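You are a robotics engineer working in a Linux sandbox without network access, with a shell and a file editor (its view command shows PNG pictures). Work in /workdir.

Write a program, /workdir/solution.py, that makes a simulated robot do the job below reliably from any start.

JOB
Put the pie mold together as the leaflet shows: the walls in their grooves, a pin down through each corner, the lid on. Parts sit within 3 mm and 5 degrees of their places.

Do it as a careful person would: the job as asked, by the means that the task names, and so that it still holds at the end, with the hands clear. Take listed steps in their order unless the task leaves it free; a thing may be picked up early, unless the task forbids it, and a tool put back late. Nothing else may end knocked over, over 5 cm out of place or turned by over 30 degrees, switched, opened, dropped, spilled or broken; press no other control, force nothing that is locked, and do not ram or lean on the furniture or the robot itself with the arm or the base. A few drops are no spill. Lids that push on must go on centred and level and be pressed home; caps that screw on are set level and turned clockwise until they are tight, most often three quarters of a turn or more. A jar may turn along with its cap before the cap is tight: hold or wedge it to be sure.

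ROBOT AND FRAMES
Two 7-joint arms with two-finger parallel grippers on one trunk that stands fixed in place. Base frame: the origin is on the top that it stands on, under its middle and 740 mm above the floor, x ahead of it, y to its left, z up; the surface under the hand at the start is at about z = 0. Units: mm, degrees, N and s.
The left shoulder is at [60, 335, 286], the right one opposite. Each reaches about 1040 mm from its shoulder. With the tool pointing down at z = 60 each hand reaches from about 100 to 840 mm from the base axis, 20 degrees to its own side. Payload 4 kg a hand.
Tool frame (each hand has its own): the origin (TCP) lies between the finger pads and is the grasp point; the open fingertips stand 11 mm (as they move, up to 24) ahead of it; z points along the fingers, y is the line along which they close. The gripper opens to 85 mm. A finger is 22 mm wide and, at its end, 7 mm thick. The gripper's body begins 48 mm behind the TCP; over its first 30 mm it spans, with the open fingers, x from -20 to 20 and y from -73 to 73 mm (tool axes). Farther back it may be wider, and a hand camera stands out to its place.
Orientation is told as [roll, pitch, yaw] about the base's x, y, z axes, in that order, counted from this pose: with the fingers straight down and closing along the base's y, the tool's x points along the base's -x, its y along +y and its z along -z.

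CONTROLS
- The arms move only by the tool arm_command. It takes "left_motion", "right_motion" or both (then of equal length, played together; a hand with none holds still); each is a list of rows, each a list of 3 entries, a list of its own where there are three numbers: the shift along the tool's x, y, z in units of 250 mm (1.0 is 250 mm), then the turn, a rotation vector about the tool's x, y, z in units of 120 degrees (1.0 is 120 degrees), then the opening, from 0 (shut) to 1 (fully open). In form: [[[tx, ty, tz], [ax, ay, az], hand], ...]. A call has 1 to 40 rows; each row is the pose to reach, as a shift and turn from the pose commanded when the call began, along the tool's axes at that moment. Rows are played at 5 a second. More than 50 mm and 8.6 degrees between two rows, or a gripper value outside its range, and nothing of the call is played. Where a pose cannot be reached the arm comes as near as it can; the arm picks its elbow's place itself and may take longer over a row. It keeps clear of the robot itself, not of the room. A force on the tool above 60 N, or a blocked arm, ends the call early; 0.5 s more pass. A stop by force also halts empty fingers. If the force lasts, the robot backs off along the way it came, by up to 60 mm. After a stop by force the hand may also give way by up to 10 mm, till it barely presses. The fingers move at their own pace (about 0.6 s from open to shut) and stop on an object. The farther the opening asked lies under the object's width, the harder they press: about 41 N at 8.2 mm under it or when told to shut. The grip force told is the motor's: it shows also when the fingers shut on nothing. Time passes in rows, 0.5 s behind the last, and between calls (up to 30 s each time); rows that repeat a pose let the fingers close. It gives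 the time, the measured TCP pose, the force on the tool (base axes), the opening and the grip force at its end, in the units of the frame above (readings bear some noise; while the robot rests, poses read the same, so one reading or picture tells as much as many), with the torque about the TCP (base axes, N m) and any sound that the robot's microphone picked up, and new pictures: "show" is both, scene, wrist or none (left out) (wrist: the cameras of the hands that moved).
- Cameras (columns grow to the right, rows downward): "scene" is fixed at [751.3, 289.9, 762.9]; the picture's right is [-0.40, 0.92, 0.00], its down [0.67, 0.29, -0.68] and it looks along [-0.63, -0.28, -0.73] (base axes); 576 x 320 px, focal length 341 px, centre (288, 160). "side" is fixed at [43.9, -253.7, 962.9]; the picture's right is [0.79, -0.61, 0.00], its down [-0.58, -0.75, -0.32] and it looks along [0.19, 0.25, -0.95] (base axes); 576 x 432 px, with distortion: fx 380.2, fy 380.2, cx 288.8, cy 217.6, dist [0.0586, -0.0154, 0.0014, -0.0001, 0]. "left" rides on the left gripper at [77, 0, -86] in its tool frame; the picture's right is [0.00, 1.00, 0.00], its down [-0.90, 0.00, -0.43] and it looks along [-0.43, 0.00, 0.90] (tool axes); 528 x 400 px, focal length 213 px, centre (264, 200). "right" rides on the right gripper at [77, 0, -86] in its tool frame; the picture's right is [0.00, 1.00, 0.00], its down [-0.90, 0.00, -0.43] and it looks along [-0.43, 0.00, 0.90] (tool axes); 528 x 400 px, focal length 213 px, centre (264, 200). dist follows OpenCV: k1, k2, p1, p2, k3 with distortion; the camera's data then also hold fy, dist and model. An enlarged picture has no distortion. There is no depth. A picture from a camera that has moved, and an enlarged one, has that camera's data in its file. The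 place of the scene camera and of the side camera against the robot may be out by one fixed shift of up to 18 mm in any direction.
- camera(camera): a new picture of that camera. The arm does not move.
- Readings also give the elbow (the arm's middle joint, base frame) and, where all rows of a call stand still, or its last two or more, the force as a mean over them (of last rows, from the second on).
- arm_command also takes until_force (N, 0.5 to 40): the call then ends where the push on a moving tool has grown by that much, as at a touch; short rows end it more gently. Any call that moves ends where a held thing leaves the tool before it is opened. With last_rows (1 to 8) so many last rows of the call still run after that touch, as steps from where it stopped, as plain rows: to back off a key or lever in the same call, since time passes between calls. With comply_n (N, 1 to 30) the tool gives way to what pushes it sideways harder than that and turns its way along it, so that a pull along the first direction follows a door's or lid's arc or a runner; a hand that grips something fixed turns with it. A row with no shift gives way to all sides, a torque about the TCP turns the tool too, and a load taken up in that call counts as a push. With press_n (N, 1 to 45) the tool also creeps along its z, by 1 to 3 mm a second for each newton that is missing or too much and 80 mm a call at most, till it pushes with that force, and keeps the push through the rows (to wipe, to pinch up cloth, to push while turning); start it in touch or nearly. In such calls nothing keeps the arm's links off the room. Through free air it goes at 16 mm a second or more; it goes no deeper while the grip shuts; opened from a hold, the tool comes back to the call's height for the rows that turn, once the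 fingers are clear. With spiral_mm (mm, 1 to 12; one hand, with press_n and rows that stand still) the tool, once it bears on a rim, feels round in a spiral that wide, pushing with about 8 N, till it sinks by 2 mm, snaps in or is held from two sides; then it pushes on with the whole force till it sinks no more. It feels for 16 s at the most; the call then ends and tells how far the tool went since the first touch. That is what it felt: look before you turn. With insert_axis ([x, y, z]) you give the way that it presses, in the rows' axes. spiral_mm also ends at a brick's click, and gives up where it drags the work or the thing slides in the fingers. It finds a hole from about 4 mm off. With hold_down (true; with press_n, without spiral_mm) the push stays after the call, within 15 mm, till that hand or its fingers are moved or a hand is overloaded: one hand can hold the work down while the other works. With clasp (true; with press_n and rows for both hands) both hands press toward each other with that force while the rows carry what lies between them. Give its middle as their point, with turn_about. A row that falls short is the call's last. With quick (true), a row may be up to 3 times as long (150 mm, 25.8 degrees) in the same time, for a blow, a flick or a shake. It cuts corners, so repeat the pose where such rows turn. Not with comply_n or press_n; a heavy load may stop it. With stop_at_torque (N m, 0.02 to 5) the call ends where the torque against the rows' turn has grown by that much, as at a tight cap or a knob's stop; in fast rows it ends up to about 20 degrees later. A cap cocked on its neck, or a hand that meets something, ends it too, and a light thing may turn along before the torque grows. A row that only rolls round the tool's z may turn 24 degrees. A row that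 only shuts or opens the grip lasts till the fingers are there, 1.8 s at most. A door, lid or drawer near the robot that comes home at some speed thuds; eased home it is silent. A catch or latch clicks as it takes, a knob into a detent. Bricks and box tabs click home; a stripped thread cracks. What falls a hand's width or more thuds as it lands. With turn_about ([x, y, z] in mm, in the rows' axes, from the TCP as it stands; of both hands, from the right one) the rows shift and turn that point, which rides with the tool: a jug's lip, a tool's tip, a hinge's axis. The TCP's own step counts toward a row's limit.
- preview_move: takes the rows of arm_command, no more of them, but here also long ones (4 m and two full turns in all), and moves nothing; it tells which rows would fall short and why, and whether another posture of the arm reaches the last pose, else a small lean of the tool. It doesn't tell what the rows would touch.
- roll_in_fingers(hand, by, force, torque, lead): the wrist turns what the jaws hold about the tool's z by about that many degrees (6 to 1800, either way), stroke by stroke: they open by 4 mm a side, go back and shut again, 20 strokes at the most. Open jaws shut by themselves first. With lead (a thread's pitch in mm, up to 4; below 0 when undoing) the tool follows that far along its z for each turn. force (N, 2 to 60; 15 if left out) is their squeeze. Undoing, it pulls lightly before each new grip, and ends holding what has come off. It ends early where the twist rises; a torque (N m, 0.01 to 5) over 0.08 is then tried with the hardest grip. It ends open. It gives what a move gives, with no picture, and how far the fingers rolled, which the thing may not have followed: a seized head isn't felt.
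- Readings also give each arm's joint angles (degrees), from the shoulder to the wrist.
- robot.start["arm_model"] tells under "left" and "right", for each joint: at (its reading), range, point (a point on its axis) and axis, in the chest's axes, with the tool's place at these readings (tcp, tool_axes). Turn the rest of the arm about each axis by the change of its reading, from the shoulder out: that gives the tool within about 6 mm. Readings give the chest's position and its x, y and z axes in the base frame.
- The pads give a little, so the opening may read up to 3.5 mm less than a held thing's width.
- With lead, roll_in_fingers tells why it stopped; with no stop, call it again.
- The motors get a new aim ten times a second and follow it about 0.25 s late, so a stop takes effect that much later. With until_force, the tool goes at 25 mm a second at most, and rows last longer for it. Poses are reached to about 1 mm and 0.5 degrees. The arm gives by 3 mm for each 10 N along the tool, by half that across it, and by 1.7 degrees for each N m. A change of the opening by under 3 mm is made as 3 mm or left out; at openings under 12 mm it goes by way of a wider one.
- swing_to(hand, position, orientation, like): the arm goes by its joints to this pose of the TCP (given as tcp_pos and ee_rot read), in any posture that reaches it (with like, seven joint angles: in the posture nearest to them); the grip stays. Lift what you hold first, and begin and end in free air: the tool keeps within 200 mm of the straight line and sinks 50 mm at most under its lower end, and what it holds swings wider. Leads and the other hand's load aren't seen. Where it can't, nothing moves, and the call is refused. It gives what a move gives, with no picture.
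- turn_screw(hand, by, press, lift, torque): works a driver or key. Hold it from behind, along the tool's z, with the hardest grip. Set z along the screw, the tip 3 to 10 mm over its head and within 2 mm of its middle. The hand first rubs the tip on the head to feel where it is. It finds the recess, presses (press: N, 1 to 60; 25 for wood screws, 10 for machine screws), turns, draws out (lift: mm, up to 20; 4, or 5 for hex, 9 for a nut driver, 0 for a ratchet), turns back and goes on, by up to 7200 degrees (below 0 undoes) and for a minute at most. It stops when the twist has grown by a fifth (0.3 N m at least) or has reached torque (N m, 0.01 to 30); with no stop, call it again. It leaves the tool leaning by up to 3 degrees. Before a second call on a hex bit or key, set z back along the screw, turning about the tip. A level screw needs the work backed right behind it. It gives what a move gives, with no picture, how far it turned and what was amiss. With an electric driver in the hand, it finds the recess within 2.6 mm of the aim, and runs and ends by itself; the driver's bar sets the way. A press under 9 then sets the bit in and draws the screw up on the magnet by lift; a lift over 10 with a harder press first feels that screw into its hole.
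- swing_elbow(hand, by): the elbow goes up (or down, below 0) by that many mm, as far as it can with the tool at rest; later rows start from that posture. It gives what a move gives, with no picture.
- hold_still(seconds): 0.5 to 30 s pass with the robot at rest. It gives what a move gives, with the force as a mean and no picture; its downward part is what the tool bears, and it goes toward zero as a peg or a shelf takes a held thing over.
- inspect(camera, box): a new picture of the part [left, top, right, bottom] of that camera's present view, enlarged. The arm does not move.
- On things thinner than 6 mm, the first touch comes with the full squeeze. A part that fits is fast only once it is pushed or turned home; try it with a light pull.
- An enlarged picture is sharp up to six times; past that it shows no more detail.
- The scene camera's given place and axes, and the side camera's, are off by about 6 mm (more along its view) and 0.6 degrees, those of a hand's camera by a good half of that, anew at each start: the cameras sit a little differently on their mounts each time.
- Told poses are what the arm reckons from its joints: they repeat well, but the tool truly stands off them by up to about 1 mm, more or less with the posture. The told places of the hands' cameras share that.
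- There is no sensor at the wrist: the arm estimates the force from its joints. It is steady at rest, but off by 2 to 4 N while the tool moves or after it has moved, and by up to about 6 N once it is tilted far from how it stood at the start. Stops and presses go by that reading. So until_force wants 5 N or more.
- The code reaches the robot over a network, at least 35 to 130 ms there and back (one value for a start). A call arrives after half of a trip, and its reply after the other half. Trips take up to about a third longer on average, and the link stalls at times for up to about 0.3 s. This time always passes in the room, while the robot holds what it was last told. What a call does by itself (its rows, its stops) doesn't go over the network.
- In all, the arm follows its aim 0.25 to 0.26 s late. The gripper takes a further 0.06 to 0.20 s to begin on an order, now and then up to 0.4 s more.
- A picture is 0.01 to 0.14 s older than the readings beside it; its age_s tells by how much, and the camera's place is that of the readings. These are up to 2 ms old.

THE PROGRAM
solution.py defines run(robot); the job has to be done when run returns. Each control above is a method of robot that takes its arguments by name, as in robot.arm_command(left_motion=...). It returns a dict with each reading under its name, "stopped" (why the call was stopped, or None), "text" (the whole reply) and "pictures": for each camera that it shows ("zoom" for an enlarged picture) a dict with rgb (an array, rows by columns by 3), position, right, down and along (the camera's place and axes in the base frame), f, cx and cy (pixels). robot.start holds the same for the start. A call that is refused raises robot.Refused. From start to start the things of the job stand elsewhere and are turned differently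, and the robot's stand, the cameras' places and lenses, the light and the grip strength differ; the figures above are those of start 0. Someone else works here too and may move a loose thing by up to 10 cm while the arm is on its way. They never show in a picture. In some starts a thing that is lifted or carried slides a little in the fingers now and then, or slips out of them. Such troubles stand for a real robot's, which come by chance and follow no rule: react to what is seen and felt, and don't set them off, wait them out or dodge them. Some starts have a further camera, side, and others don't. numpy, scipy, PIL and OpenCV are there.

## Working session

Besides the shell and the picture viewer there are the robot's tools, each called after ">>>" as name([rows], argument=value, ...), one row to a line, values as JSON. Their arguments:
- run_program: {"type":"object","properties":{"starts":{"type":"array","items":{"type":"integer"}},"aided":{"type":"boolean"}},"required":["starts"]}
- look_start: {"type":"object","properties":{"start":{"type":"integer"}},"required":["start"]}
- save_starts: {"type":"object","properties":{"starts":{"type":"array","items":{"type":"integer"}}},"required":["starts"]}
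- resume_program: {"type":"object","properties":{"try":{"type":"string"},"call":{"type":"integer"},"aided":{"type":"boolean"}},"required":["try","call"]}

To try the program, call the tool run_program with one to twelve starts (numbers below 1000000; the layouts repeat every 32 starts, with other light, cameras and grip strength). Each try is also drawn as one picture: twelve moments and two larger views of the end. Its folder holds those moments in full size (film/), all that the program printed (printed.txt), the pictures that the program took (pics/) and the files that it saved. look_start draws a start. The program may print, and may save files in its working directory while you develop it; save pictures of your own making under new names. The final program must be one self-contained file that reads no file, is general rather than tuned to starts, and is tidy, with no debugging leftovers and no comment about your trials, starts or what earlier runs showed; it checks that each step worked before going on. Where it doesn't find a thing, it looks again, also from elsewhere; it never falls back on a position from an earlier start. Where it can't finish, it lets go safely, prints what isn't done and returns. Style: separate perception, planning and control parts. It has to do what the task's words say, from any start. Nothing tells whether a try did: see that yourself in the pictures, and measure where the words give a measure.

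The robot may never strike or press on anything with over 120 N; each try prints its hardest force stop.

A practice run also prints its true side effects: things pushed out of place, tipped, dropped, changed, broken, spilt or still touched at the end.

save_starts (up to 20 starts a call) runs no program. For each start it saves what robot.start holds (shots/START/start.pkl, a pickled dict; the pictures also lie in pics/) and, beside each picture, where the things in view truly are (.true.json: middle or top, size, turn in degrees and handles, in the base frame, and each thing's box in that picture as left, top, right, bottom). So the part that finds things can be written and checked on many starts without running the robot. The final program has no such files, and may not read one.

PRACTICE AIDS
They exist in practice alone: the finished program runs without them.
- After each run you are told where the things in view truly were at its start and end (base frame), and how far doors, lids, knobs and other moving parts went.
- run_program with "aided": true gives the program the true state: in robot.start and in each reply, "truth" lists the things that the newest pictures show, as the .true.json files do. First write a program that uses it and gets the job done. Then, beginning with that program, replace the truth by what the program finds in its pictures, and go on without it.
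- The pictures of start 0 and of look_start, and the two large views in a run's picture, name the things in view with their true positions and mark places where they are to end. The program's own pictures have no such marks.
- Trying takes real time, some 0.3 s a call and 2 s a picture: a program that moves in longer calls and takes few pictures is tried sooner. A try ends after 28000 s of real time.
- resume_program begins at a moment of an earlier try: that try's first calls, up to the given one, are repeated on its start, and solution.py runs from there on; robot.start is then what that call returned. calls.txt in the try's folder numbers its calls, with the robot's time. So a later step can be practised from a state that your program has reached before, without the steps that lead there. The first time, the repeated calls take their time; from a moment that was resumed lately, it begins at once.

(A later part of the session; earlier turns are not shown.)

```bash
cd /workdir && cat src/30_vision.py src/40_search.py
```

```text
# ======================================================================================
# Perception: pictures, and fitting the shapes to their edges
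# ======================================================================================

DIRECTIONS = 12


def direction_bin(vectors, slack=0.0):
    return np.round(np.arctan2(vectors[..., 1], vectors[..., 0]) * (DIRECTIONS / np.pi) + slack).astype(int) % DIRECTIONS


class Shot:
    """One place of a camera, with the hand that blocks its view; all the pictures taken from there share it."""

    def __init__(self, place, hand=()):
        self.pose, self.hand = place, list(hand)


class View:
    """One picture with its edges."""

    def __init__(self, picture, shot):
        self.rgb, self.shot = picture["rgb"], shot
        self.focal, self.middle = picture["f"], np.array([picture["cx"], picture["cy"]]) - 0.5
        self.size = np.array(self.rgb.shape[1::-1])
        shade = cv2.GaussianBlur(np.log(self.rgb.astype(np.float32) + 14), (0, 0), 0.8)
        dx, dy = cv2.Scharr(shade, -1, 1, 0) / 32, cv2.Scharr(shade, -1, 0, 1) / 32
        # Edge energy with its direction as a doubled angle, so that the sign of the contrast drops out.
        energy = np.dstack([(dx * dx - dy * dy).mean(2), (2 * dx * dy).mean(2)])
        self.energy = cv2.GaussianBlur(energy, (0, 0), 0.5)
        self.grain = float(np.clip(np.percentile(np.linalg.norm(self.energy[::3, ::3], axis=2), 40) ** 0.5, 0.004, 0.016))

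    def edgels(self):
        """The pixels on edges, and the directions of these edges."""
        strength = np.sqrt(np.linalg.norm(self.energy, axis=2))
        angle = np.arctan2(self.energy[..., 1], self.energy[..., 0]) / 2
        normals = np.dstack([np.cos(angle), np.sin(angle)])
        pixels = np.dstack(np.meshgrid(*map(np.arange, self.size))).astype(np.float32)
        beside = np.maximum(*(cv2.remap(strength, pixels + side * normals, None, cv2.INTER_LINEAR) for side in (-1, 1)))
        ridge = (strength >= 0.97 * beside) & (strength > np.clip(6 * self.grain, 0.04, 0.06)) & self.contains(pixels)
        return pixels[ridge], normals[ridge][:, ::-1] * [-1, 1]

    def chamfer(self):
        """For each direction and pixel: how far away the nearest such edge is, in quarters of a pixel."""
        pixels, tangents = self.edgels
        maps = np.ones((DIRECTIONS, *self.size[::-1]), np.uint8)
        for slack in (-0.4, 0.4):
            maps[direction_bin(tangents, slack), pixels[:, 1].astype(int), pixels[:, 0].astype(int)] = 0
        return np.array([np.minimum(4 * cv2.distanceTransform(layer, cv2.DIST_L2, 3), 255) for layer in maps], np.uint8)

    def brass(self):
        """The pixels that are far yellower than the wood."""
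        shade = np.log(cv2.GaussianBlur(self.rgb.astype(np.float32), (0, 0), 0.8) + 14)
        yellow = (shade[..., 0] + shade[..., 1]) / 2 - shade[..., 2]
        mask = (yellow > max(np.percentile(yellow, 65), 0.25) + 0.33) & (shade[..., 0] - shade[..., 1] < 0.6 * yellow)
        return cv2.morphologyEx(mask.astype(np.uint8), cv2.MORPH_CLOSE, np.ones((3, 3))) > 0

    @staticmethod
    def told_pose(picture):
        axes = np.stack([picture["right"], picture["down"], picture["along"]], 1)
        return pose(picture["position"], Rotation.from_matrix(axes).as_matrix())

    @property
    def eye(self):
        return self.shot.pose[:3, 3]

    def project(self, points):
        """Pixels and depths of points in the base frame."""
        local = apply(inverse(self.shot.pose), points)
        depth = np.maximum(local[..., 2], 1e-3)
        return self.middle + self.focal * local[..., :2] / depth[..., None], depth

    def contains(self, pixels, margin=2):
        return ((pixels > margin) & (pixels < self.size - 1 - margin)).all(-1)

    def rays(self, pixels):
        local = np.concatenate([(np.asarray(pixels) - self.middle) / self.focal, np.ones(np.shape(pixels)[:-1] + (1,))], -1)
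        return local @ self.shot.pose[:3, :3].T

    def on_level(self, pixels, height):
        rays = self.rays(pixels)
        return self.eye + rays * ((height - self.eye[2]) / np.minimum(rays[..., 2:], -1e-3))

    def sees(self, points, others=()):
        """Which of the points are in the picture, and not behind the hand or the other bodies."""
        eye = self.eye
        pixels, depth = self.project(points)
        keep = self.contains(pixels) & (depth > 20)
        for other in [*others, *self.shot.hand]:
            if keep.any():
                lifted = points[keep] + 0.6 * unit(eye - points[keep])
                keep[keep] = ~other.hides(lifted, eye)
        return keep

    def may_see(self, body):
        pixel, depth = self.project(body.centre)
        return depth > 1 and self.contains(pixel, -1.5 * self.focal * body.shape.radius / depth)

    def outline(self, body, others=()):
        """The body's edges that show here: points, pixels, their normals, depths and weights."""
        points, along, contour = body.shape.outline(apply(inverse(body.pose), self.eye))
        points, along = apply(body.pose, points), along @ body.pose[:3, :3].T
        keep = self.sees(points, [other for other in others if other is not body])
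        points, along = points[keep], along[keep]
        pixels, depth = self.project(points)
        tangent = unit(self.project(points + 0.5 * along)[0] - pixels)
        return points, pixels, tangent[:, ::-1] * [-1, 1], depth, np.where(contour[keep], 1.0, 0.5)

    def edge_offsets(self, pixels, normals, spread):
        """For each pixel: where along its normal an edge lies, within about spread, and how surely."""
        steps = np.arange(-np.ceil(2.5 * spread.max()) - 1, np.ceil(2.5 * spread.max()) + 1.1, 0.67)
        line = (pixels[:, None] + steps[:, None] * normals[:, None]).astype(np.float32)
        tangent = (normals[:, None, ::-1] * [-1.5, 1.5]).astype(np.float32)
        energy = sum(cv2.remap(self.energy, line + side * tangent, None, cv2.INTER_LINEAR) for side in (-1, 0, 1)) / 3
        doubled = np.stack([normals[:, 0] ** 2 - normals[:, 1] ** 2, 2 * normals[:, 0] * normals[:, 1]], 1)
        aligned = (energy * doubled[:, None]).sum(2)
        strength = np.sqrt(np.maximum(3 * aligned - 2 * np.linalg.norm(energy, axis=2), 0))
        before, here, after = strength[:, :-2], strength[:, 1:-1], strength[:, 2:]
        peak = (here > before) & (here >= after)
        offsets = steps[1:-1] + 0.335 * (before - after) / np.minimum(before - 2 * here + after, -1e-9) * peak
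        weights = peak * here ** 3 / (here ** 3 + (2.5 * self.grain) ** 3) * np.exp(-0.5 * (offsets / spread[:, None]) ** 2)
        best = weights.argmax(1)
        rows = np.arange(len(best))
        share = weights ** 2
        return (share * offsets).sum(1) / (share.sum(1) + 1e-12), weights[rows, best]


class Body:
    """A shape at a pose."""

    def __init__(self, shape, place):
        self.shape, self.pose, self.match = shape, place, 0.0

    @property
    def centre(self):
        return apply(self.pose, self.shape.centre)

    def hides(self, points, eye):
        centre, rays = self.centre - eye, points - eye
        share = np.clip(rays @ centre / (rays * rays).sum(1), 0, 1)
        hidden = np.linalg.norm(share[:, None] * rays - centre, axis=1) < self.shape.radius
        if hidden.any():
            back = inverse(self.pose)
            hidden[hidden] = self.shape.hides(apply(back, points[hidden]), apply(back, eye))
        return hidden

    @property
    def cloud(self):
        return apply(self.pose, self.shape.cloud)

    @property
    def corners(self):
        return apply(self.pose, list(itertools.product(*self.shape.bounds.T)))

    @property
    def lean(self):
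        return angle_between(self.pose[:3, 2], Z)

    def clearance(self, points, enough=30.0):
        """How near the points come to the body (below 0 inside), up to enough."""
        points = apply(inverse(self.pose), points)
        points = points[((points > self.shape.bounds[0] - enough) & (points < self.shape.bounds[1] + enough)).all(1)]
        return min(self.shape.distance(points).min(), enough) if len(points) else enough


class Belief:
    """Where a body is thought to be, and by how much (mm, degrees) that may be off along a frame's axes."""

    def __init__(self, anchor, spreads, frame=None):
        frame = pose(anchor[:3, 3]) if frame is None else frame
        self.anchor, self.pivot = anchor, frame[:3, 3]
        self.scatter = np.kron(np.eye(2), frame[:3, :3]) * np.asarray(spreads, float)

    def stiffness(self, point):
        """The inverse covariance of twists about the point."""
        root = np.linalg.inv(carry_over(self.pivot, point) @ self.scatter)
        return root.T @ root


def edge_evidence(view, body, others, reach, pivot):
    """Normal equations for a twist of the body about the pivot, from the edges within about reach (mm) of its outline."""
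    points, pixels, normals, depth, weights = view.outline(body, others)
    if len(points) < 4:
        return np.zeros((6, 6)), np.zeros(6)
    scale = view.focal / depth
    spread = np.maximum(reach * scale, 0.9)
    offsets, sure = view.edge_offsets(pixels, normals, spread)
    slope = -(normals * (pixels - view.middle)).sum(1, keepdims=True) / view.focal
    push = scale[:, None] * np.hstack([normals, slope]) @ view.shot.pose[:3, :3].T
    jacobian = np.hstack([push, np.cross(points - pivot, push) * np.pi / 180])
    trust = weights * sure / (0.5 ** 2 + (0.35 * scale) ** 2 + (0.5 * spread) ** 2) / 4
    return (jacobian.T * trust) @ jacobian, jacobian.T @ (trust * offsets)


def adjust(bodies, views, belief, reaches, others=()):
    """Moves the bodies together until their outlines lie on the pictures' edges; the belief is about the first."""
    for reach in reaches:
        pivot = bodies[0].pose[:3, 3]
        matrix = belief.stiffness(pivot)
        vector = matrix @ twist_between(bodies[0].pose, belief.anchor)
        for view, body in itertools.product(views, bodies):
            if view.may_see(body):
                stiffness, pull = edge_evidence(view, body, others, reach, pivot)
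                matrix, vector = matrix + stiffness, vector + pull
        step = np.linalg.solve(matrix + 0.05 / (0.5 + reach) * np.eye(6), vector)
        for body in bodies:
            body.pose = twisted_about(body.pose, step, pivot)
# ======================================================================================
# Perception: searching the table for the parts
# ======================================================================================

def resting(shape, axes, floor):
    """The pose with these axes that has the shape's middle over the origin and its lowest point on floor."""
    middle = axes @ shape.centre
    return pose([-middle[0], -middle[1], floor - (shape.skeleton @ axes[2]).min()], axes)


def stances(shape):
    """The ways in which a part may stand or lie."""
    if shape is LEAFLET:
        return [pose(3 * Z, turn(X, -30))]
    if shape not in NAMES:
        return [np.eye(4)]
    leans = {LID: (0,), LONG_WALL: (0, 95, -90), SHORT_WALL: (0, 95, -80)}[shape]
    return [resting(shape, turn(X, lean), floor) for lean in leans for floor in (0, BOARD_TOP)]


def level_edges(shape, stance, count=64):
    """An even choice of the level edges that show from above."""
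    eyes = [apply(inverse(stance), [x, y, 450.0]) for x in (-150, 150) for y in (-150, 150)]
    points, along, _ = (np.concatenate(column) for column in zip(*map(shape.outline, eyes)))
    points, along = apply(stance, points), along @ stance[:3, :3].T
    level = np.flatnonzero((np.abs(along[:, 2]) < 0.3) & (points[:, 2] < 100))
    picked = level[np.linspace(0, len(level) - 1, count).astype(int)]
    return points[picked], along[picked]


def unexplained_edges(view, bodies):
    """The view's edge pixels, and their directions, that belong to none of the bodies."""
    taken = np.zeros(view.size[::-1], np.uint8)
    for body in filter(view.may_see, bodies):
        _, pixels, normals, depth, _ = view.outline(body, bodies)
        reach = normals[:, ::-1] * [-0.6, 0.6] * (body.shape.spacing * view.focal / depth)[:, None]
        cv2.polylines(taken, np.stack([pixels - reach, pixels + reach], 1).round().astype(np.int32), False, 1, 3)
    pixels, tangents = view.edgels
    keep = taken[pixels[:, 1].astype(int), pixels[:, 0].astype(int)] == 0
    return pixels[keep], tangents[keep]


class Relief:
    """Where the views agree that a level edge runs, cell by cell over a piece of the table."""

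    CELL, STOREY = 3.0, 6.0

    def __init__(self, views, region, known):
        self.low, self.known = np.asarray(region[0], float), known
        self.size = np.ceil((region[1] - self.low) / self.CELL).astype(int)
        self.shots = {}
        for view in views:
            self.shots.setdefault(view.shot, {})[view] = unexplained_edges(view, known)
        self.levels = {}

    def level(self, storey):
        if storey not in self.levels:
            height = storey * self.STOREY
            coarse = np.maximum(self.size // 6, 2)
            spots = np.dstack(np.meshgrid(*((np.arange(n) + 0.5) / n for n in coarse))) * self.size * self.CELL + self.low
            spots = np.insert(spots.reshape(-1, 2), 2, height, axis=1)
            large = [body for body in self.known if body.shape.bounds[1, 2] > 150]
            votes, voters = np.zeros((DIRECTIONS, *self.size[::-1]), np.float32), np.float32(1)
            for edges in self.shots.values():
                seen = np.any([view.sees(spots, large) for view in edges], 0).reshape(coarse[::-1])
                if seen.any():
                    seen = cv2.resize(seen.astype(np.float32), tuple(self.size))
                    votes += self._laid_out(edges, height) * seen
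                    voters = voters + seen
            self.levels[storey] = votes / voters
        return self.levels[storey]

    def _laid_out(self, edges, height):
        """The edges of one shot on a level, less what their clutter would match by chance."""
        layers = np.zeros((DIRECTIONS, *self.size[::-1]), np.float32)
        for view, (pixels, tangents) in edges.items():
            points = view.on_level(pixels, height)[:, :2]
            along = view.on_level(pixels + tangents, height)[:, :2] - points
            cells = np.round((points - self.low) / self.CELL).astype(int)
            inside = ((cells >= 0) & (cells < self.size)).all(1)
            for slack in (-0.3, 0.3):
                layers[direction_bin(along[inside], slack), cells[inside, 1], cells[inside, 0]] = 1
        for layer in layers:
            layer[:] = np.minimum(2.2 * cv2.GaussianBlur(layer, (0, 0), 1.0), 1)
            layer -= 0.7 * cv2.blur(layer, (13, 13))
        return layers

    def clutter(self, points):
        """The strongest edge on the table under any of the points."""
        cells = np.round((points[:, :2] - self.low) / self.CELL).astype(int)
        if (cells < 0).any() or (cells >= self.size).any():
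            return 1.0
        return self.level(1)[:, cells[:, 1], cells[:, 0]].max()

    def candidates(self, shape, stance, count):
        """The bodies, in a stance shifted and turned on the table, that fit the edges best."""
        points, along = level_edges(shape, stance)
        pad = int(np.abs(points[:, :2]).max() * 1.5 / self.CELL) + 1
        storeys = np.round(points[:, 2] / self.STOREY).astype(int)
        padded = {s: np.pad(self.level(s), ((0, 0), (pad, pad), (pad, pad))) for s in set(storeys)}
        yaws = np.arange(0, 180 if shape in (BASE, LID) else 360, np.clip(400 / shape.radius, 2, 7.5))
        fits = np.zeros((len(yaws), *self.size[::-1]), np.float32)
        for fit, yaw in zip(fits, yaws):
            axes = turn(Z, yaw)
            cells = np.round((points @ axes.T)[:, :2] / self.CELL).astype(int) + pad
            for storey, direction, (x, y) in zip(storeys, direction_bin(along @ axes.T), cells):
                fit += padded[storey][direction, y:y + self.size[1], x:x + self.size[0]]
        found = []
        for _ in range(count):
            index, y, x = np.unravel_index(fits.argmax(), fits.shape)
            found.append(Body(shape, pose([*(self.low + self.CELL * np.array([x, y])), 0], turn(Z, yaws[index])) @ stance))
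            near = int(0.4 * shape.radius / self.CELL)
            fits[(index + np.arange(-4, 5)) % len(yaws), max(y - near, 0):y + near, max(x - near, 0):x + near] = 0
        return found


def edge_match(views, bodies, tolerance, others=(), pivot=np.zeros(3), twists=np.zeros((1, 6)), count=80):
    """How well the bodies' outlines lie on edges, after each of the twists about the pivot."""
    axes = Rotation.from_rotvec(twists[:, 3:], degrees=True).as_matrix()
    found, total = np.zeros(len(twists)), len(bodies[0].shape.edges) / 8
    for view, body in itertools.product(views, bodies):
        points, _, normals, depth, weights = view.outline(body, others)
        if len(points) < 8:
            continue
        share = max(1.0, len(points) / count)
        picked = np.arange(0, len(points) - 0.5, share).astype(int)
        back = inverse(view.shot.pose)
        local = (points[picked] - pivot) @ (back[:3, :3] @ axes).transpose(0, 2, 1) + apply(back, pivot + twists[:, :3])[:, None]
        pixels = np.clip(np.round(view.middle + view.focal * local[..., :2] / local[..., 2:]), 0, view.size - 1).astype(int)
        away = view.chamfer[direction_bin(normals[picked, ::-1] * [1, -1]), pixels[..., 1], pixels[..., 0]] / 4
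        spread = np.maximum(tolerance * view.focal / depth[picked], 1.0)
        found += share * (1 / (1 + (away / spread) ** 2)) @ weights[picked]
        total += share * weights[picked].sum()
    return found / total


def shake_into_place(bodies, views, belief, tolerances, others=(), samples=200):
    """A random search that moves the bodies together and narrows down on the best match. Gives that match."""
    random = np.random.default_rng(0)
    cover, gone, pivot = belief.scatter @ belief.scatter.T, np.zeros(6), belief.pivot
    stiffness = belief.stiffness(pivot)
    for tolerance in tolerances:
        twists = random.multivariate_normal(np.zeros(6), cover, samples)
        twists[0] = 0
        match = edge_match(views, bodies, tolerance, others, pivot + gone[:3], twists)
        stray = (((gone + twists) @ stiffness) * (gone + twists)).sum(1)
        best = twists[np.argsort(0.002 * stray - match)[:samples // 10]]
        step = np.average(best, 0, weights=1 / (1 + np.arange(len(best))))
        for body in bodies:
            body.pose = twisted_about(body.pose, step, pivot + gone[:3])
        cover, gone = 0.3 * cover + 0.7 * np.cov(best.T) + 0.3 * np.outer(step, step), gone + step
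    return match.max()


def camera_error(views, tool):
    """How the camera truly sits against the place told for it, from views of the open fingers."""
    told, spreads = views[0].shot.pose, np.array([3, 3, 6, 0.35, 0.35, 0.35])
    fits = [Body(OPEN_FINGERS, shifted(tool, depth * told[:3, 2])) for depth in (-7, 0, 7)]
    for fingers in fits:
        shake_into_place([fingers], views, Belief(tool, spreads, told), np.geomspace(3, 0.4, 10), samples=400)
        adjust([fingers], views, Belief(tool, 3 * spreads, told), np.geomspace(0.6, 0.2, 8))
    best = max(fits, key=lambda fingers: edge_match(views, [fingers], 0.4)[0])
    return inverse(told) @ tool @ inverse(best.pose) @ told


def best_views(views, body, count, others=()):
    """The views that show the body largest, one from each shot."""
    def worth(view):
        points = apply(body.pose, body.shape.skeleton[::max(1, len(body.shape.skeleton) // 20)])
        return view.sees(points, others).mean() ** 2 * view.focal / np.linalg.norm(view.eye - body.centre)

    ranked = sorted(((worth(view), i) for i, view in enumerate(views) if view.may_see(body)), reverse=True)
    chosen = {}
    for value, index in ranked:
        if value > 0.15 * ranked[0][0]:
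            chosen.setdefault(views[index].shot, views[index])
    return list(chosen.values())[:count]


def overlap(first, second):
    """Whether two bodies claim the same room."""
    if np.linalg.norm(first.centre - second.centre) > first.shape.radius + second.shape.radius:
        return False
    inside = np.abs(apply(inverse(second.pose) @ first.pose, first.shape.skeleton) - second.shape.centre)
    return (inside < (second.shape.bounds[1] - second.shape.bounds[0]) / 2 + 2).all(1).mean() > 0.3


def plausible(body, known):
    """Whether the body rests on or near the table without cutting through it or the known bodies."""
    cloud = body.cloud
    cuts = [(other.shape.distance(apply(inverse(other.pose), cloud)) < min(-1.2, 2 - other.shape.spacing / 2)).mean()
            for other in known if other is not body and other.clearance(cloud) < 0]
    return -5 < cloud[:, 2].min() < 75 and sum(cuts) < 0.03 and not any(
        other.shape is LEAFLET and other.clearance(cloud) < 1 for other in known)


def fit_load(load, pads, views, others, steady=False):
    """The load where views show it in the fingers. Unless it is known to be steady, it may have slid down in them."""
    spin, pitch = 3.0 if load.shape is LID else 0.2, 1.5 if load.shape is PIN else 0.6
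    across = unit(pads[:3, 1] * [1, 1, 0])
    upright = pose(pads[:3, 3], np.stack([np.cross(across, Z), across, Z], 1))

    def fit(slide, spreads):
        body = Body(load.shape, shifted(load.pose, -slide * Z))
        adjust([body], views, Belief(body.pose, spreads, upright), [*np.geomspace(1.6, 0.3, 7), 0.3, 0.25, 0.25], others)
        body.match = edge_match(views, [body], 0.35, others, count=300)[0]
        return body

    held = fit(0, (1.5, 0.25, 0.3, 0.3, 0.3, spin) if steady else (1.0, 0.25, 0.7, 0.3, pitch, spin))
    slid = [] if steady else [fit(slide, (1.2, 0.25, 8, 0.3, 3, spin)) for slide in range(0, 19, 3)]
    best = max([held, *slid], key=lambda body: body.match)
    shift, swivel = np.linalg.norm(best.centre - held.centre), gap(best.pose, held.pose)[1]
    log("   load held %.2f" % held.match, "slid", [("%.2f" % b.match, "%.1f" % (b.centre - load.centre)[2]) for b in slid])  # DEV
    return best if shift > 2.5 or swivel > 2 or best.match > held.match + 0.04 else held


def flipped(body):
    """The poses in which a wall fills the same room the other way round."""
    return [Body(body.shape, twisted_about(body.pose, np.concatenate([np.zeros(3), 180 * axis]), body.centre)) for axis in body.pose[:3, :3].T]


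def rough_belief(body, wide=1.0):
    """How far a thing on the table may truly be from a rough pose."""
    across, spin = 3 * wide, 200 / body.shape.radius * wide
    if body.shape not in (*NAMES, LEAFLET):
        return Belief(level(body.pose), (across, across, 1.0, 0.25, 0.25, spin))
    if body.shape is PIN:
        lean = 1.5 if body.lean < 30 else 6.0
        return Belief(body.pose, (across, across, across, lean, lean, 6), pose(apply(body.pose, PIN_HEAD_MIDDLE * Z)))
    lean = {LEAFLET: 0.7, LID: 2.5}.get(body.shape, 6.0) * wide
    return Belief(body.pose, (across, across, across, lean, lean, spin), pose(body.centre))


def polish(body, views, others, belief=None, finest=1.0):
    """Fits a roughly placed body to the views and notes how well it matches."""
    belief = belief or rough_belief(body)
    views = best_views(views, body, 6, others) if len(views) > 4 else views
    shake_into_place([body], views, belief, np.geomspace(3.5, 1.3 * finest, 7), others)
    adjust([body], views, belief, finest * np.array([1.5, 1.2, 1, 1, 1]), others)
    body.match = edge_match(views, [body], 1.2 * finest, others)[0]
    return body


def right_way_round(body, views, others, finest=1.0):
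    """The best fit of a wall among the ways round that it may be."""
    rivals = [polish(rival, views, others, finest=finest) for rival in flipped(body)] if body.shape in WALLS else []
    return max([body, *rivals], key=lambda rival: rival.match)


def search(shape, views, region, known, count=1, hints=()):
    """Up to count bodies of this shape in the region, the likeliest first, leaving out the known ones."""
    if shape is PIN:
        return search_pins(views, region, known)[:count]
    relief = Relief(views, region, known)
    guesses = [body for stance in stances(shape) for body in relief.candidates(shape, stance, 12 if shape is LEAFLET else 2 + 2 * count)]
    guesses += [Body(shape, hint.pose) for hint in hints if hint.shape is shape]
    guesses = [body for body in guesses if not any(overlap(body, other) for other in known)]
    for body in guesses:
        body.match = shake_into_place([body], best_views(views, body, 4, known), rough_belief(body), (3, 2), known, 120)
    guesses = [polish(body, views, known) for body in sorted(guesses, key=lambda body: -body.match)[:1 + 4 * count]]
    guesses = [body for body in guesses if shape is LEAFLET or plausible(body, known)]
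    found = []
    while guesses and len(found) < count:
        found.append(right_way_round(max(guesses, key=lambda body: body.match), views, known))
        guesses = [body for body in guesses if not overlap(body, found[-1])]
    return found


def brass_heads(views, region, known):
    """The middles of the pins' heads that at least two shots agree on, with their votes."""
    screens = [body for body in known if body.shape.bounds[1, 2] > 150]
    points = []
    for view in views:
        _, _, stats, middles = cv2.connectedComponentsWithStats(view.brass.astype(np.uint8))
        for area, middle in zip(stats[1:, cv2.CC_STAT_AREA], middles[1:]):
            line = np.array([view.on_level(middle, height) for height in range(4, 120, 2)])
            size = area * (view.project(line[0])[1] / view.focal) ** 2
            if 50 < size < 1200 and view.sees(line[:1], screens)[0]:
                points.append(line)
    points = np.concatenate(points or [np.zeros((0, 3))])
    points = points[((points[:, :2] > region[0]) & (points[:, :2] < region[1])).all(1)]
    votes, voters = {}, {}
    for view in views:
        pixels, depth = view.project(points)
        seen = view.sees(points, screens)
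        x, y = np.clip(pixels.round(), 0, view.size - 1).astype(int).T
        inside = cv2.distanceTransform(view.brass.astype(np.uint8), cv2.DIST_L2, 3)[y, x] * depth / view.focal
        votes[view.shot] = np.maximum(votes.get(view.shot, 0), seen * np.sqrt(np.minimum(inside / 6, 1)))
        voters[view.shot] = np.maximum(voters.get(view.shot, 0), seen)
    support = sum(votes.values()) / (sum(voters.values()) + 1.0) * (sum(vote > 0 for vote in votes.values()) >= 2)
    heads = []
    while len(points) and support.max() > 0.35:
        best = support.argmax()
        near = np.linalg.norm(points - points[best], axis=1) < 28
        heads.append((points[near & (support > 0.9 * support[best])].mean(0), support[best]))
        support[near] = 0
    return heads


def search_pins(views, region, known):
    """All pins in the region, standing or lying, the likeliest first, leaving out the known ones."""
    pins = []
    for head, support in brass_heads(views, region, known):
        stands = [np.eye(3)] if head[2] > 40 else [turn(Z, yaw) @ turn(Y, 85) for yaw in range(0, 360, 10)]
        guesses = [Body(PIN, pose(head - PIN_HEAD_MIDDLE * axes[:, 2], axes)) for axes in stands]
        if not any(other.shape is PIN and other.clearance(head[None]) < 3 for other in known):
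            near = best_views(views, guesses[0], 6, known)
            pin = max(guesses, key=lambda guess: edge_match(near, [guess], 2.5, known)[0])
            polish(pin, views, [*known, Body(SOCKET, pin.pose)] if pin.lean < 30 else known, rough_belief(pin, 0.4))
            pin.match = support
            pins.append(pin)
    return pins
```

```bash
cd /workdir && cat src/45_table.py src/50_arm.py src/55_plan.py
```

```text
# ======================================================================================
# Perception: what is known of the things on the table
# ======================================================================================

TABLE_REGION = np.array([(20.0, -500), (880, 600)])
LEAST_MATCH = {LEAFLET: 0.4, BASE: 0.3, LID: 0.35, LONG_WALL: 0.33, SHORT_WALL: 0.33, PIN: 0.5}


class Table:
    """The mold's base, the parts that are in their places on it, the loose parts, and the obstacles."""

    def __init__(self, arm_roots):
        self.fixtures = [Body(ARM_FOOT, pose(root)) for root in arm_roots] + [Body(TRUNK, np.eye(4))]
        self.leaflet, self.base, self.relief = None, None, None
        self.sockets, self.loose, self.placed = [], [], {}

    @property
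    def mold(self):
        return [self.base, *self.placed.values()] if self.base else []

    @property
    def due(self):
        """The kind of part whose turn it is, or None once all are in place."""
        return next((place.shape for place in PLACES if place not in self.placed), None)

    def bodies(self, *left_out):
        stand = [self.leaflet, Body(EASEL, level(self.leaflet.pose))] if self.leaflet else []
        return [body for body in (*self.fixtures, *stand, *self.sockets, *self.mold, *self.loose) if body not in left_out]

    def obstacles(self, *left_out):
        """The bodies, and a screen behind the leaflet, where the table ends and furniture may stand."""
        return self.bodies(*left_out) + ([Body(BACKDROP, level(self.leaflet.pose))] if self.leaflet else [])

    def goal(self, place, spin=0.0):
        return self.base.pose @ place.pose @ pose(axes=turn(Z, spin))

    def nearest_goal(self, place, part):
        return min((self.goal(place, spin) for spin in place.turns), key=lambda goal: gap(goal, part.pose)[1])

    def open_places(self, shape):
        return [place for place in PLACES if place.shape is shape and place not in self.placed]

    def goals(self, shape):
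        return [self.goal(place, spin) for place in self.open_places(shape) for spin in place.turns]

    def missing(self, shape, held=()):
        return max(0, len(self.open_places(shape)) - sum(part.shape is shape for part in (*self.loose, *held)))

    def in_the_way(self):
        """The loose parts that lie where the mold is to grow."""
        return [part for part in self.loose if Body(MOLD_ROOM, self.base.pose).clearance(part.cloud) < 4]

    def is_free(self, part):
        """Whether the table is bare, as far as the last survey saw, where this part would be."""
        things = np.vstack([body.corners[:, :2] for body in self.bodies()]).astype(np.float32)
        hull = cv2.convexHull(things)
        if any(cv2.pointPolygonTest(hull, tuple(corner[:2]), False) < 0 for corner in part.corners):
            return False
        low, high = part.shape.bounds + [[-6], [6]]
        spread = np.stack(np.meshgrid(*(np.arange(a, b + 3, 4.0) for a, b in zip(low, high))), -1).reshape(-1, 3)
        return self.relief.clutter(apply(part.pose, spread)) < 0.2

    # ---------------------------------------------------------------------------- the mold

    def locate_mold(self, views, others=(), spread=1.0, finest=1.0):
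        """Fits the base with all that is on it. Gives how well they match."""
        others = [*self.bodies(), *others]
        for place, part in self.placed.items():
            part.pose = self.nearest_goal(place, part)
        belief = rough_belief(self.base, spread)
        shake_into_place(self.mold, views, belief, np.geomspace(3.5 * spread, 1.2 * finest, 7), others)
        adjust(self.mold, views, belief, finest * np.array([1.5, 1.2, 1]), others)
        adjust([self.base], views, Belief(self.base.pose, (0.5, 0.5, 0.5, 0.1, 0.1, 0.3)), [finest] * 3, others)
        for part in self.placed.values():
            play = Belief(part.pose, (0.7, 0.7, 0.4, 0.7, 0.4, 0.4), part.pose)
            adjust([part], views, play, finest * np.array([1.5, 1.2, 1, 1, 1]), others)
        return edge_match(views, self.mold, 1.2 * finest, others)[0]

    def search_mold(self, views):
        """Looks all over the table for the base with what is on it."""
        shape = assembly(self.placed) if self.placed else BASE
        found = search(shape, views, TABLE_REGION, self.bodies(*self.mold), hints=self.mold and [Body(shape, self.base.pose)])
        log("  search mold", [(body.match, body.centre) for body in found])  # DEV
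        if found and found[0].match > LEAST_MATCH[BASE]:
            for part in self.placed.values():
                part.pose = found[0].pose @ inverse(self.base.pose) @ part.pose
            self.base = Body(BASE, found[0].pose)

    def misfits(self, views):
        """For each filled place: how far (mm) the part is beside it and above it, and how well it matches.

        Each shot is first brought into line with the mold, so that the arm's own errors drop out.
        """
        shots = {}
        for view in views:
            shots.setdefault(view.shot, []).append(view)
        for shot, own in shots.items():
            before = self.base.pose
            self.locate_mold(own, spread=0.6, finest=0.7)
            for earlier in itertools.takewhile(lambda other: other is not shot, shots):
                earlier.pose = self.base.pose @ inverse(before) @ earlier.pose
        found = {}
        for place, part in self.placed.items():
            goal = Body(part.shape, self.nearest_goal(place, part))
            polish(part, views, self.bodies(), Belief(goal.pose, (1.5, 1.5, 2.5, 2, 2, 1), pose(goal.centre)), 0.7)
            rises = [part.centre - goal.centre] if part.shape is PIN else part.corners - goal.corners
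            found[place] = np.linalg.norm((part.centre - goal.centre)[:2]), np.max(rises, 0)[2], part.match
            log("  misfit", descr(part), np.round(found[place], 1))  # DEV
        return found

    # ---------------------------------------------------------------------------- the loose parts

    def find_leaflet(self, views):
        found = search(LEAFLET, views, TABLE_REGION, self.bodies())
        self.leaflet = found[0] if found and found[0].match > LEAST_MATCH[LEAFLET] else None

    def take_stock(self, views, held):
        """Finds the loose parts anew in views of the whole table."""
        hints, self.loose = self.loose, []
        for shape in (LID, PIN, LONG_WALL, SHORT_WALL):
            if self.missing(shape, held):
                found = search(shape, views, TABLE_REGION, self.bodies(), self.missing(shape, held), hints)
                log("  find", [descr(body) for body in found])  # DEV
                self.loose += [body for body in found if body.match > LEAST_MATCH[shape]]
            if shape is PIN and not self.sockets:
                self.sockets = [Body(SOCKET, pin.pose) for pin in self.loose if pin.shape is PIN and pin.lean < 30]
        self.relief = Relief(views, TABLE_REGION, self.bodies())

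    def refresh(self, part, views, finest=0.7):
        """Fits a loose part to close views. Tells whether it is still there."""
        others = self.bodies(part)
        if part.shape is PIN:
            found = search_pins(views, part.centre[:2] + [[-45], [45]], others)
            best = min(found, key=lambda pin: np.linalg.norm(pin.centre - part.centre), default=Body(PIN, part.pose))
        else:
            best = right_way_round(polish(Body(part.shape, part.pose), views, others, finest=finest), views, others, finest)
        log("  refresh", descr(best))  # DEV
        snap("refresh", views, [best], others)  # DEV
        if best.match > LEAST_MATCH[part.shape]:
            part.pose, part.match = best.pose, best.match
        return best.match > LEAST_MATCH[part.shape]
# ======================================================================================
# Planning: the arms' kinematics
# ======================================================================================

class Chain:
    """One arm's joints."""

    def __init__(self, model, chest):
        self.at, self.limits = np.array(model["at"]), np.array(model["range"])
        self.points = apply(chest, model["point"])
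        self.axes = unit(np.array(model["axis"]) @ chest[:3, :3].T)
        self.tool = chest @ pose(model["tcp"], Rotation.from_matrix(np.array(model["tool_axes"]).T).as_matrix())
        self.root = self.points[0] * [1, 1, 0]

    def forward(self, joints):
        """For rows of joint angles: the tool's place and axes, and each joint's point and axis."""
        axes, shift = np.tile(np.eye(3), (len(joints), 1, 1)), np.zeros((len(joints), 3))
        points, directions = [], []
        for point, axis, angle in zip(self.points, self.axes, np.radians(joints - self.at).T):
            points.append(axes @ point + shift)
            directions.append(axes @ axis)
            cross = cross_matrix(axis)
            axes = axes @ (np.eye(3) + np.sin(angle)[:, None, None] * cross + (1 - np.cos(angle))[:, None, None] * (cross @ cross))
            shift = points[-1] - axes @ point
        return axes @ self.tool[:3, 3] + shift, axes @ self.tool[:3, :3], np.stack(points, 1), np.stack(directions, 1)

    def solve(self, targets, joints, rounds=25):
        """Joint angles that reach each target from a first guess each, and whether they do."""
        targets, joints = np.asarray(targets), np.array(joints, float)
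        for _ in range(rounds):
            place, axes, points, directions = self.forward(joints)
            spin = Rotation.from_matrix(targets[:, :3, :3] @ axes.transpose(0, 2, 1)).as_rotvec()
            error = np.hstack([(targets[:, :3, 3] - place) / 300, spin])
            jacobian = np.concatenate([np.cross(directions, place[:, None] - points) / 300, directions], 2)
            square = jacobian.transpose(0, 2, 1) @ jacobian + 0.002 * np.eye(6)
            step = np.degrees(jacobian @ np.linalg.solve(square, error[..., None]))[..., 0]
            joints += step / np.maximum(1, np.abs(step).max(1, keepdims=True) / 30)
        return joints, np.abs(error).max(1) < 0.003

    def strain(self, joints):
        """How awkward postures are; infinite outside the joints' ranges."""
        margin = np.minimum(joints - self.limits[:, 0], self.limits[:, 1] - joints)
        cost = (np.maximum(0, 1 - margin / [30, 20, 30, 12, 30, 15, 50]) ** 2).sum(-1) * 3
        cost += (joints[..., 0] / 150) ** 2 + (joints[..., 2] / 90) ** 2 + (joints[..., 4] / 120) ** 2
        cost += np.maximum(0, 1 - np.abs(joints[..., 5]) / 25) + np.maximum(0, 1 - joints[..., 3] / 40)
        return np.where(margin.min(-1) > 2, cost, np.inf)

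    def postures(self, targets, swivels=(0,)):
        """For each target the easiest posture, with the elbow swung out by one of swivels, and its strain."""
        targets = np.asarray(targets)
        wrists = targets[:, :3, 3] - WRIST_BACK * targets[:, :3, 2] - self.root
        bearing = np.degrees(np.arctan2(wrists[:, 1], wrists[:, 0])) * self.axes[0, 2]
        seeds = np.array([[[b - 0.8 * swivel, 25, swivel, 90, 0, 65, 0] for swivel in swivels] for b in bearing]).reshape(-1, 7)
        targets = np.repeat(targets, len(swivels), 0)
        axes = self.forward(seeds)[1]
        roll = np.einsum("ni,nij->nj", targets[:, :3, 0], axes)
        seeds[:, 6] = np.degrees(np.arctan2(roll[:, 1], roll[:, 0])) * np.sign(self.axes[6] @ self.tool[:3, 2])
        joints, reached = self.solve(targets, seeds)
        joints = (joints + 180) % 360 - 180
        strain = np.where(reached, self.strain(joints), np.inf).reshape(-1, len(swivels))
        return joints.reshape(-1, len(swivels), 7)[np.arange(len(strain)), strain.argmin(1)], strain.min(1)

    def poses(self, joints):
        return [pose(place, axes) for place, axes in zip(*self.forward(np.atleast_2d(joints))[:2])]
# ======================================================================================
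# Planning: grasps, viewpoints and routes
# ======================================================================================

CRUISE = 108.0


def tool_down(position=(0, 0, 0), yaw=0.0, pitch=0.0):
    return pose(position, turn(Z, yaw) @ turn(Y, pitch) @ TOOL_DOWN)


def straight(start, goal, step=45.0, spin_step=8.0):
    """Poses from start (left out) to goal, close enough together for rows."""
    twist = twist_between(start, goal)
    count = int(max(1, np.ceil(np.linalg.norm(twist[:3]) / step), np.ceil(np.linalg.norm(twist[3:]) / spin_step)))
    return [twisted(start, twist * (i + 1) / count) for i in range(count)]


class Room:
    """The things that a hand and its load have to keep clear of."""

    def __init__(self, bodies):
        self.points = np.vstack([body.cloud for body in bodies])

    def clearance(self, tools, opening, load=None):
        """The least clearance over the tool's poses; load is a body in the tool's frame."""
        riders = [Body(hand_shape(round(opening)), np.eye(4))] + ([load] if load else [])
        return min(Body(rider.shape, tool @ rider.pose).clearance(self.points) for tool in tools for rider in riders)


def lowest(tool, opening, load=None):
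    """The height of the lowest point of a hand and its load."""
    riders = [Body(hand_shape(round(opening)), np.eye(4))] + ([load] if load else [])
    return min(apply(tool @ rider.pose, rider.shape.skeleton)[:, 2].min() for rider in riders)


def crowding(clearance):
    """What it costs to come this near to something."""
    return np.inf if clearance < 1.5 else 40 / clearance ** 1.3


class Grasp:
    """Where the tool stands in a part's frame, how wide the part is there, and how far the fingers open."""

    def __init__(self, pads, approach, closing, depth, width, opening, cost=0.0):
        """pads is the point between the pads, depth how far the fingertips reach past it."""
        axes = np.stack([np.cross(closing, approach), closing, approach], 1)
        self.tool, self.pads = pose(pads + (depth - fingertip(width)) * approach, axes), pose((fingertip(width) - depth) * Z)
        self.width, self.opening, self.cost = width, opening, cost
        self.release, self.flat = min(width + 16, FULL_OPENING), abs(approach[2]) < 0.1

    def clamped(self, load):
        """A load's pose in the tool's frame once the pads have centred it and, unless it is round, lined it up."""
        planned = inverse(self.tool)
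        twist = twist_between(self.pads, load.pose @ self.tool @ self.pads) * [1, 0, 1, 0, 1, load.shape is LID]
        return twisted_about(planned, twist, self.pads[:3, 3])


def top_grasps(shape, offsets, pitches):
    """Grasps of a wall by its upper edge."""
    return [Grasp(np.array([offset, 0, WALL_HEIGHT - 14]), turn(Y, pitch) @ -Z, side * Y, 15, WALL_THICKNESS, opening,
                  abs(offset) / 25 + abs(pitch) / 20 + (34 - opening) / 30)
            for offset in offsets for pitch in pitches for side in (1, -1) for opening in (34, 22)]


def flat_grasps(wall):
    """Grasps of a lying wall by two opposite edges that leave its upper edge free for the other hand."""
    approach = -np.sign(wall.pose[2, 1]) * Y
    if wall.shape is SHORT_WALL:
        return [Grasp(height * Z, approach, side * X, 7, 2 * SHORT_WALL.half_plate, FULL_OPENING, abs(height - 26) / 20)
                for height in (26, 18) for side in (1, -1)]
    return [Grasp(np.array([offset, 0, WALL_HEIGHT / 2]), approach, side * Z, 7, WALL_HEIGHT, 79, abs(offset) / 25)
            for offset in (-42, -30, 30, 42) for side in (1, -1)]


def grasps(part):
    """The ways to take a part as it stands or lies."""
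    if part.shape in WALLS and part.lean > 45:
        return flat_grasps(part)
    if part.shape is LONG_WALL:
        return top_grasps(LONG_WALL, (0, -25, 25), (0, -20, 20))
    if part.shape is SHORT_WALL:
        return top_grasps(SHORT_WALL, (0,), (0, -11, 11, -20, 20))
    if part.shape is LID:
        return [Grasp((LID_HEIGHT - 8) * Z, -Z, turn(Z, yaw) @ Y, 10, KNOB_WIDTH, 50, 0.3 * (yaw % 90 != 0)) for yaw in range(0, 360, 45)]
    if part.lean < 30:
        return [Grasp(PIN_HEAD_MIDDLE * Z, -Z, turn(Z, yaw) @ Y, 7.5, PIN_HEAD_WIDTH, 38) for yaw in range(0, 360, 30)]
    across = unit(np.cross(part.pose[2, :3], Z))
    return [Grasp(PIN_HEAD_MIDDLE * Z, turn(across, -pitch) @ -Z, side * across, 3, PIN_HEAD_WIDTH, 34, abs(pitch - 50) / 20)
            for pitch in (40, 50, 60) for side in (1, -1)]


def reaching_costs(arm, tools):
    """The strain of taking each pose and one above it, and the postures for the poses."""
    joints, strain = arm.chain.postures([*tools, *(shifted(tool, 90 * Z) for tool in tools)])
    return strain.reshape(2, -1).max(0), joints[:len(tools)]


def picking_cost(tool, grasp, room):
    way = [backed_off(tool, distance) for distance in (0, 20, 45, 90)]
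    return grasp.cost + crowding(min(room.clearance(way, grasp.opening), room.clearance(way[:1], grasp.width) + 1))


def placing_cost(tool, grasp, room):
    return crowding(room.clearance([tool, shifted(tool, 25 * Z), shifted(tool, 90 * Z)], grasp.release))


def cheapest(options, dear_cost):
    """The least of options (cost, ...) once dear_cost, which is never below 0, is added; None if all are barred."""
    best, least = None, np.inf
    for cost, *option in sorted(options, key=lambda option: option[0]):
        if cost >= least:
            break
        total = cost + dear_cost(*option)
        if total < least:
            best, least = option, total
    return None if best is None else (least, *best)


def plan_transfer(part, goals, arms, room):
    """(cost, arm, grasp) for taking the part to one of the goals, or None."""
    ways, options = grasps(part), []
    picks = [picking_cost(part.pose @ grasp.tool, grasp, room) for grasp in ways]
    pairs = [(i, goal) for i in range(len(ways)) if np.isfinite(picks[i]) for goal in goals]
    for arm in arms if pairs else ():
        at_pick, pick_joints = reaching_costs(arm, [part.pose @ grasp.tool for grasp in ways])
        at_goal, goal_joints = reaching_costs(arm, [goal @ ways[i].tool for i, goal in pairs])
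        for (i, goal), strain, joints in zip(pairs, at_goal, goal_joints):
            effort = np.abs(joints - pick_joints[i]).max() / 200 + 0.7 * arm.parked
            options.append((picks[i] + at_pick[i] + strain + effort, arm, ways[i], goal))
    best = cheapest(options, lambda arm, grasp, goal: placing_cost(goal @ grasp.tool, grasp, room))
    return best and best[:3]


def plan_delivery(arm, goals, room):
    """The index of the goal that the arm best brings its load to, or None."""
    tools = [goal @ inverse(arm.load.pose) for goal in goals]
    strains, joints = reaching_costs(arm, tools)
    options = [(strain + np.abs(posture - arm.joints).max() / 200, index) for index, (strain, posture) in enumerate(zip(strains, joints))]
    best = cheapest(options, lambda index: placing_cost(tools[index], arm.grasp, room))


def plan_meeting(shape, giver, hold, taker, goals, room):
    """(cost, the wall's pose, the taker's grasp) for passing on a wall that is held flat, or None."""
    offset = 0 if shape is SHORT_WALL else hold.tool[0, 3] - 52 * np.sign(hold.tool[0, 3])
    meetings, options = [], []
    for x, bearing in itertools.product((270, 340), (-25, 0, 25)):
        away = turn(Z, bearing) @ (-giver.side * Y)
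        up, facing = unit(away + Z), unit(away - Z) * hold.tool[1, 2]
        meetings.append(pose((x, 0, 190), np.stack([np.cross(facing, up), facing, up], 1)))
    giving = reaching_costs(giver, [meeting @ hold.tool for meeting in meetings])[0]
    giving_hand = Room([Body(hand_shape(round(FULL_OPENING)), hold.tool)])
    for take in top_grasps(shape, (offset,), (0,)):
        onward = min(reaching_costs(taker, [goal @ take.tool for goal in goals])[0].min(), 5.0)
        cost = take.cost + crowding(giving_hand.clearance([take.tool], take.opening)) + onward
        taking = reaching_costs(taker, [backed_off(meeting @ take.tool, 40) for meeting in meetings])[0]
        options += [(cost + strain, meeting, take) for strain, meeting in zip(giving + taking, meetings)]

    def crowded(meeting, take):
        return crowding(room.clearance([backed_off(meeting @ grasp.tool, back) for grasp in (hold, take) for back in (0, 90)], 60) - 10)

    return cheapest(options, crowded)


def plan_pick(part, goals, arms, room):
    """(cost, arm, grasp) for the start of a part's way to one of the goals, or None."""
    if not grasps(part)[0].flat:
        direct = plan_transfer(part, goals, arms, room) if goals else None
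        lift = plan_transfer(part, [shifted(part.pose, 60 * Z)], arms, room)
        return min(filter(None, [direct, lift and (lift[0] + 15, *lift[1:])]), key=lambda plan: plan[0], default=None)
    options = []
    for (giver, taker), hold in itertools.product(itertools.permutations(arms), grasps(part)):
        tool = part.pose @ hold.tool
        options.append((reaching_costs(giver, [tool])[0][0] + picking_cost(tool, hold, room) + 0.3 * giver.parked, giver, hold, taker))
    best = cheapest(options, lambda giver, hold, taker: (plan_meeting(part.shape, giver, hold, taker, goals or [part.pose], room) or [np.inf])[0])
    return best and best[:3]


def plan_rest(arm, arms, table):
    """A pose for the load on a bare spot of the table, from where it can go on to its place; or None."""
    shape, room = arm.load.shape, Room(table.obstacles())
    as_held = TOOL_DOWN @ inverse(arm.grasp.tool)[:3, :3]
    stance = resting(shape, as_held if arm.grasp.flat else np.eye(3), 0)
    mold = Body(MOLD_ROOM, table.base.pose)
    spots = [Body(shape, pose((x, y, 0), turn(Z, yaw)) @ stance)
             for x in range(130, 560, 20) for y in range(-330, 450, 20) for yaw in range(0, 180, 45)]
    spots = [spot for spot in spots if table.is_free(spot) and mold.clearance(spot.cloud, 50) > 30]
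    spots += [Body(shape, twisted_about(spot.pose, np.array([0, 0, 0, 0, 0, 180]), spot.centre)) for spot in spots]
    tools = [spot.pose @ inverse(arm.load.pose) for spot in spots]
    strains = reaching_costs(arm, tools)[0] if spots else []
    options = sorted(((strain + np.linalg.norm(spot.centre - mold.centre) / 100, spot, tool)
                      for strain, spot, tool in zip(strains, spots, tools)), key=lambda option: option[0])

    def onward(spot, tool):
        cost = crowding(spot.clearance(room.points) - 10) + placing_cost(tool, arm.grasp, room)
        if np.isfinite(cost) and not arm.grasp.flat:
            cost += min((plan_transfer(spot, table.goals(shape), arms, room) or [30])[0], 30) / 2
        return cost

    best = cheapest(options[:300], onward)
    return best and best[1].pose


def plan_viewpoint(arm, eyes, points, room):
    """A tool pose that has the camera at one of the eyes (the earlier the better), seeing the points; or None."""
    turns = [tool_down(yaw=yaw, pitch=pitch) for yaw in range(0, 360, 30) for pitch in (-15, 0, 15)]
    tools = [shifted(tool, eye - (tool @ arm.camera)[:3, 3]) for eye in eyes for tool in turns]
    joints, strains = arm.chain.postures(tools)
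    options = []
    for index, (tool, posture, strain) in enumerate(zip(tools, joints, strains)):
        pixels = arm.pixels(tool, points)[0] / arm.frame
        seen = ((pixels > 0.02) & (pixels < [0.98, 0.57])).all(1).mean()
        effort = 0 if arm.parked else np.abs(posture - arm.joints).max() / 100
        options.append((strain + effort + 8 * (1 - seen) + 0.6 * (index // len(turns)), tool))
    best = cheapest(options, lambda tool: crowding(room.clearance([tool], FULL_OPENING) - 15))


def lean_and_yaw(tool):
    """A tool's orientation as the shortest lean from straight down (a rotation vector) and a yaw."""
    lean = unit(np.cross(-Z, tool[:3, 2])) * angle_between(-Z, tool[:3, 2])
    upright = Rotation.from_rotvec(-lean, degrees=True).as_matrix() @ tool[:3, :3] @ TOOL_DOWN
    return lean, heading(upright[:, 0])


def cruise(start, goal, stops, extra_turn, floor, opening, load):
    """A path over the stops (x, y) with everything above floor: up, across while turning, and down."""
    (lean_a, yaw_a), (lean_b, yaw_b) = lean_and_yaw(start), lean_and_yaw(goal)
    spin = (yaw_b - yaw_a + 180) % 360 - 180
    spin -= extra_turn * 360 * np.sign(spin)
    corners = np.array([start[:2, 3], *stops, goal[:2, 3]])
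    covered = np.concatenate([[0], np.cumsum(np.linalg.norm(np.diff(corners, axis=0), axis=1) + 1e-6)])
    count = int(max(covered[-1] / 40, abs(start[2, 3] - goal[2, 3]) / 40, (abs(spin) + np.linalg.norm(lean_b - lean_a)) / 7.5)) + 1
    path = [start]
    for share in np.linspace(0, 1, count + 1):
        axes = Rotation.from_rotvec(lean_a + share * (lean_b - lean_a), degrees=True).as_matrix() @ turn(Z, yaw_a + share * spin) @ TOOL_DOWN
        place = [np.interp(share * covered[-1], covered, column) for column in corners.T]
        tool = pose([*place, start[2, 3] + share * (goal[2, 3] - start[2, 3])], axes)
        tool = shifted(tool, max(0, floor - lowest(tool, opening, load)) * Z)
        path += straight(path[-1], tool) if sum(gap(path[-1], tool)) > 0.5 else []
    return path[1:] + straight(path[-1], goal)


def plan_routes(arm, goal, room):
    """Paths from where the arm is to the goal that are clear and keep its joints easy, the best first."""
    middle = (arm.aim[:2, 3] + goal[:2, 3]) / 2
    detours = [[], [middle + 90 * unit(middle - arm.chain.root[:2])], [(290, 0)], [(360, 120 * arm.side)]]
    for limit, floor, stops, extra_turn in itertools.product((5, 15), (CRUISE, 190, 290), detours, (0, 1)):
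        path = cruise(arm.aim, goal, stops, extra_turn, floor, arm.opening, arm.load)
        joints, strains = arm.chain.postures([arm.aim, *path])
        smooth = np.abs(np.diff(np.vstack([arm.joints, joints])[:, 6])).max() < 100
        if smooth and strains[1:].max() < max(limit, strains[0], strains[-1]) + 0.5 and np.isfinite(strains[1:]).all():
            high = [tool for tool in path if lowest(tool, arm.opening, arm.load) > CRUISE - 1]
            needed = min(15, *(room.clearance([tool], arm.opening, arm.load) - 1 for tool in high[:1] + high[-1:])) if high else 0
            if not high or room.clearance(high, arm.opening, arm.load) >= needed:
                yield path
```

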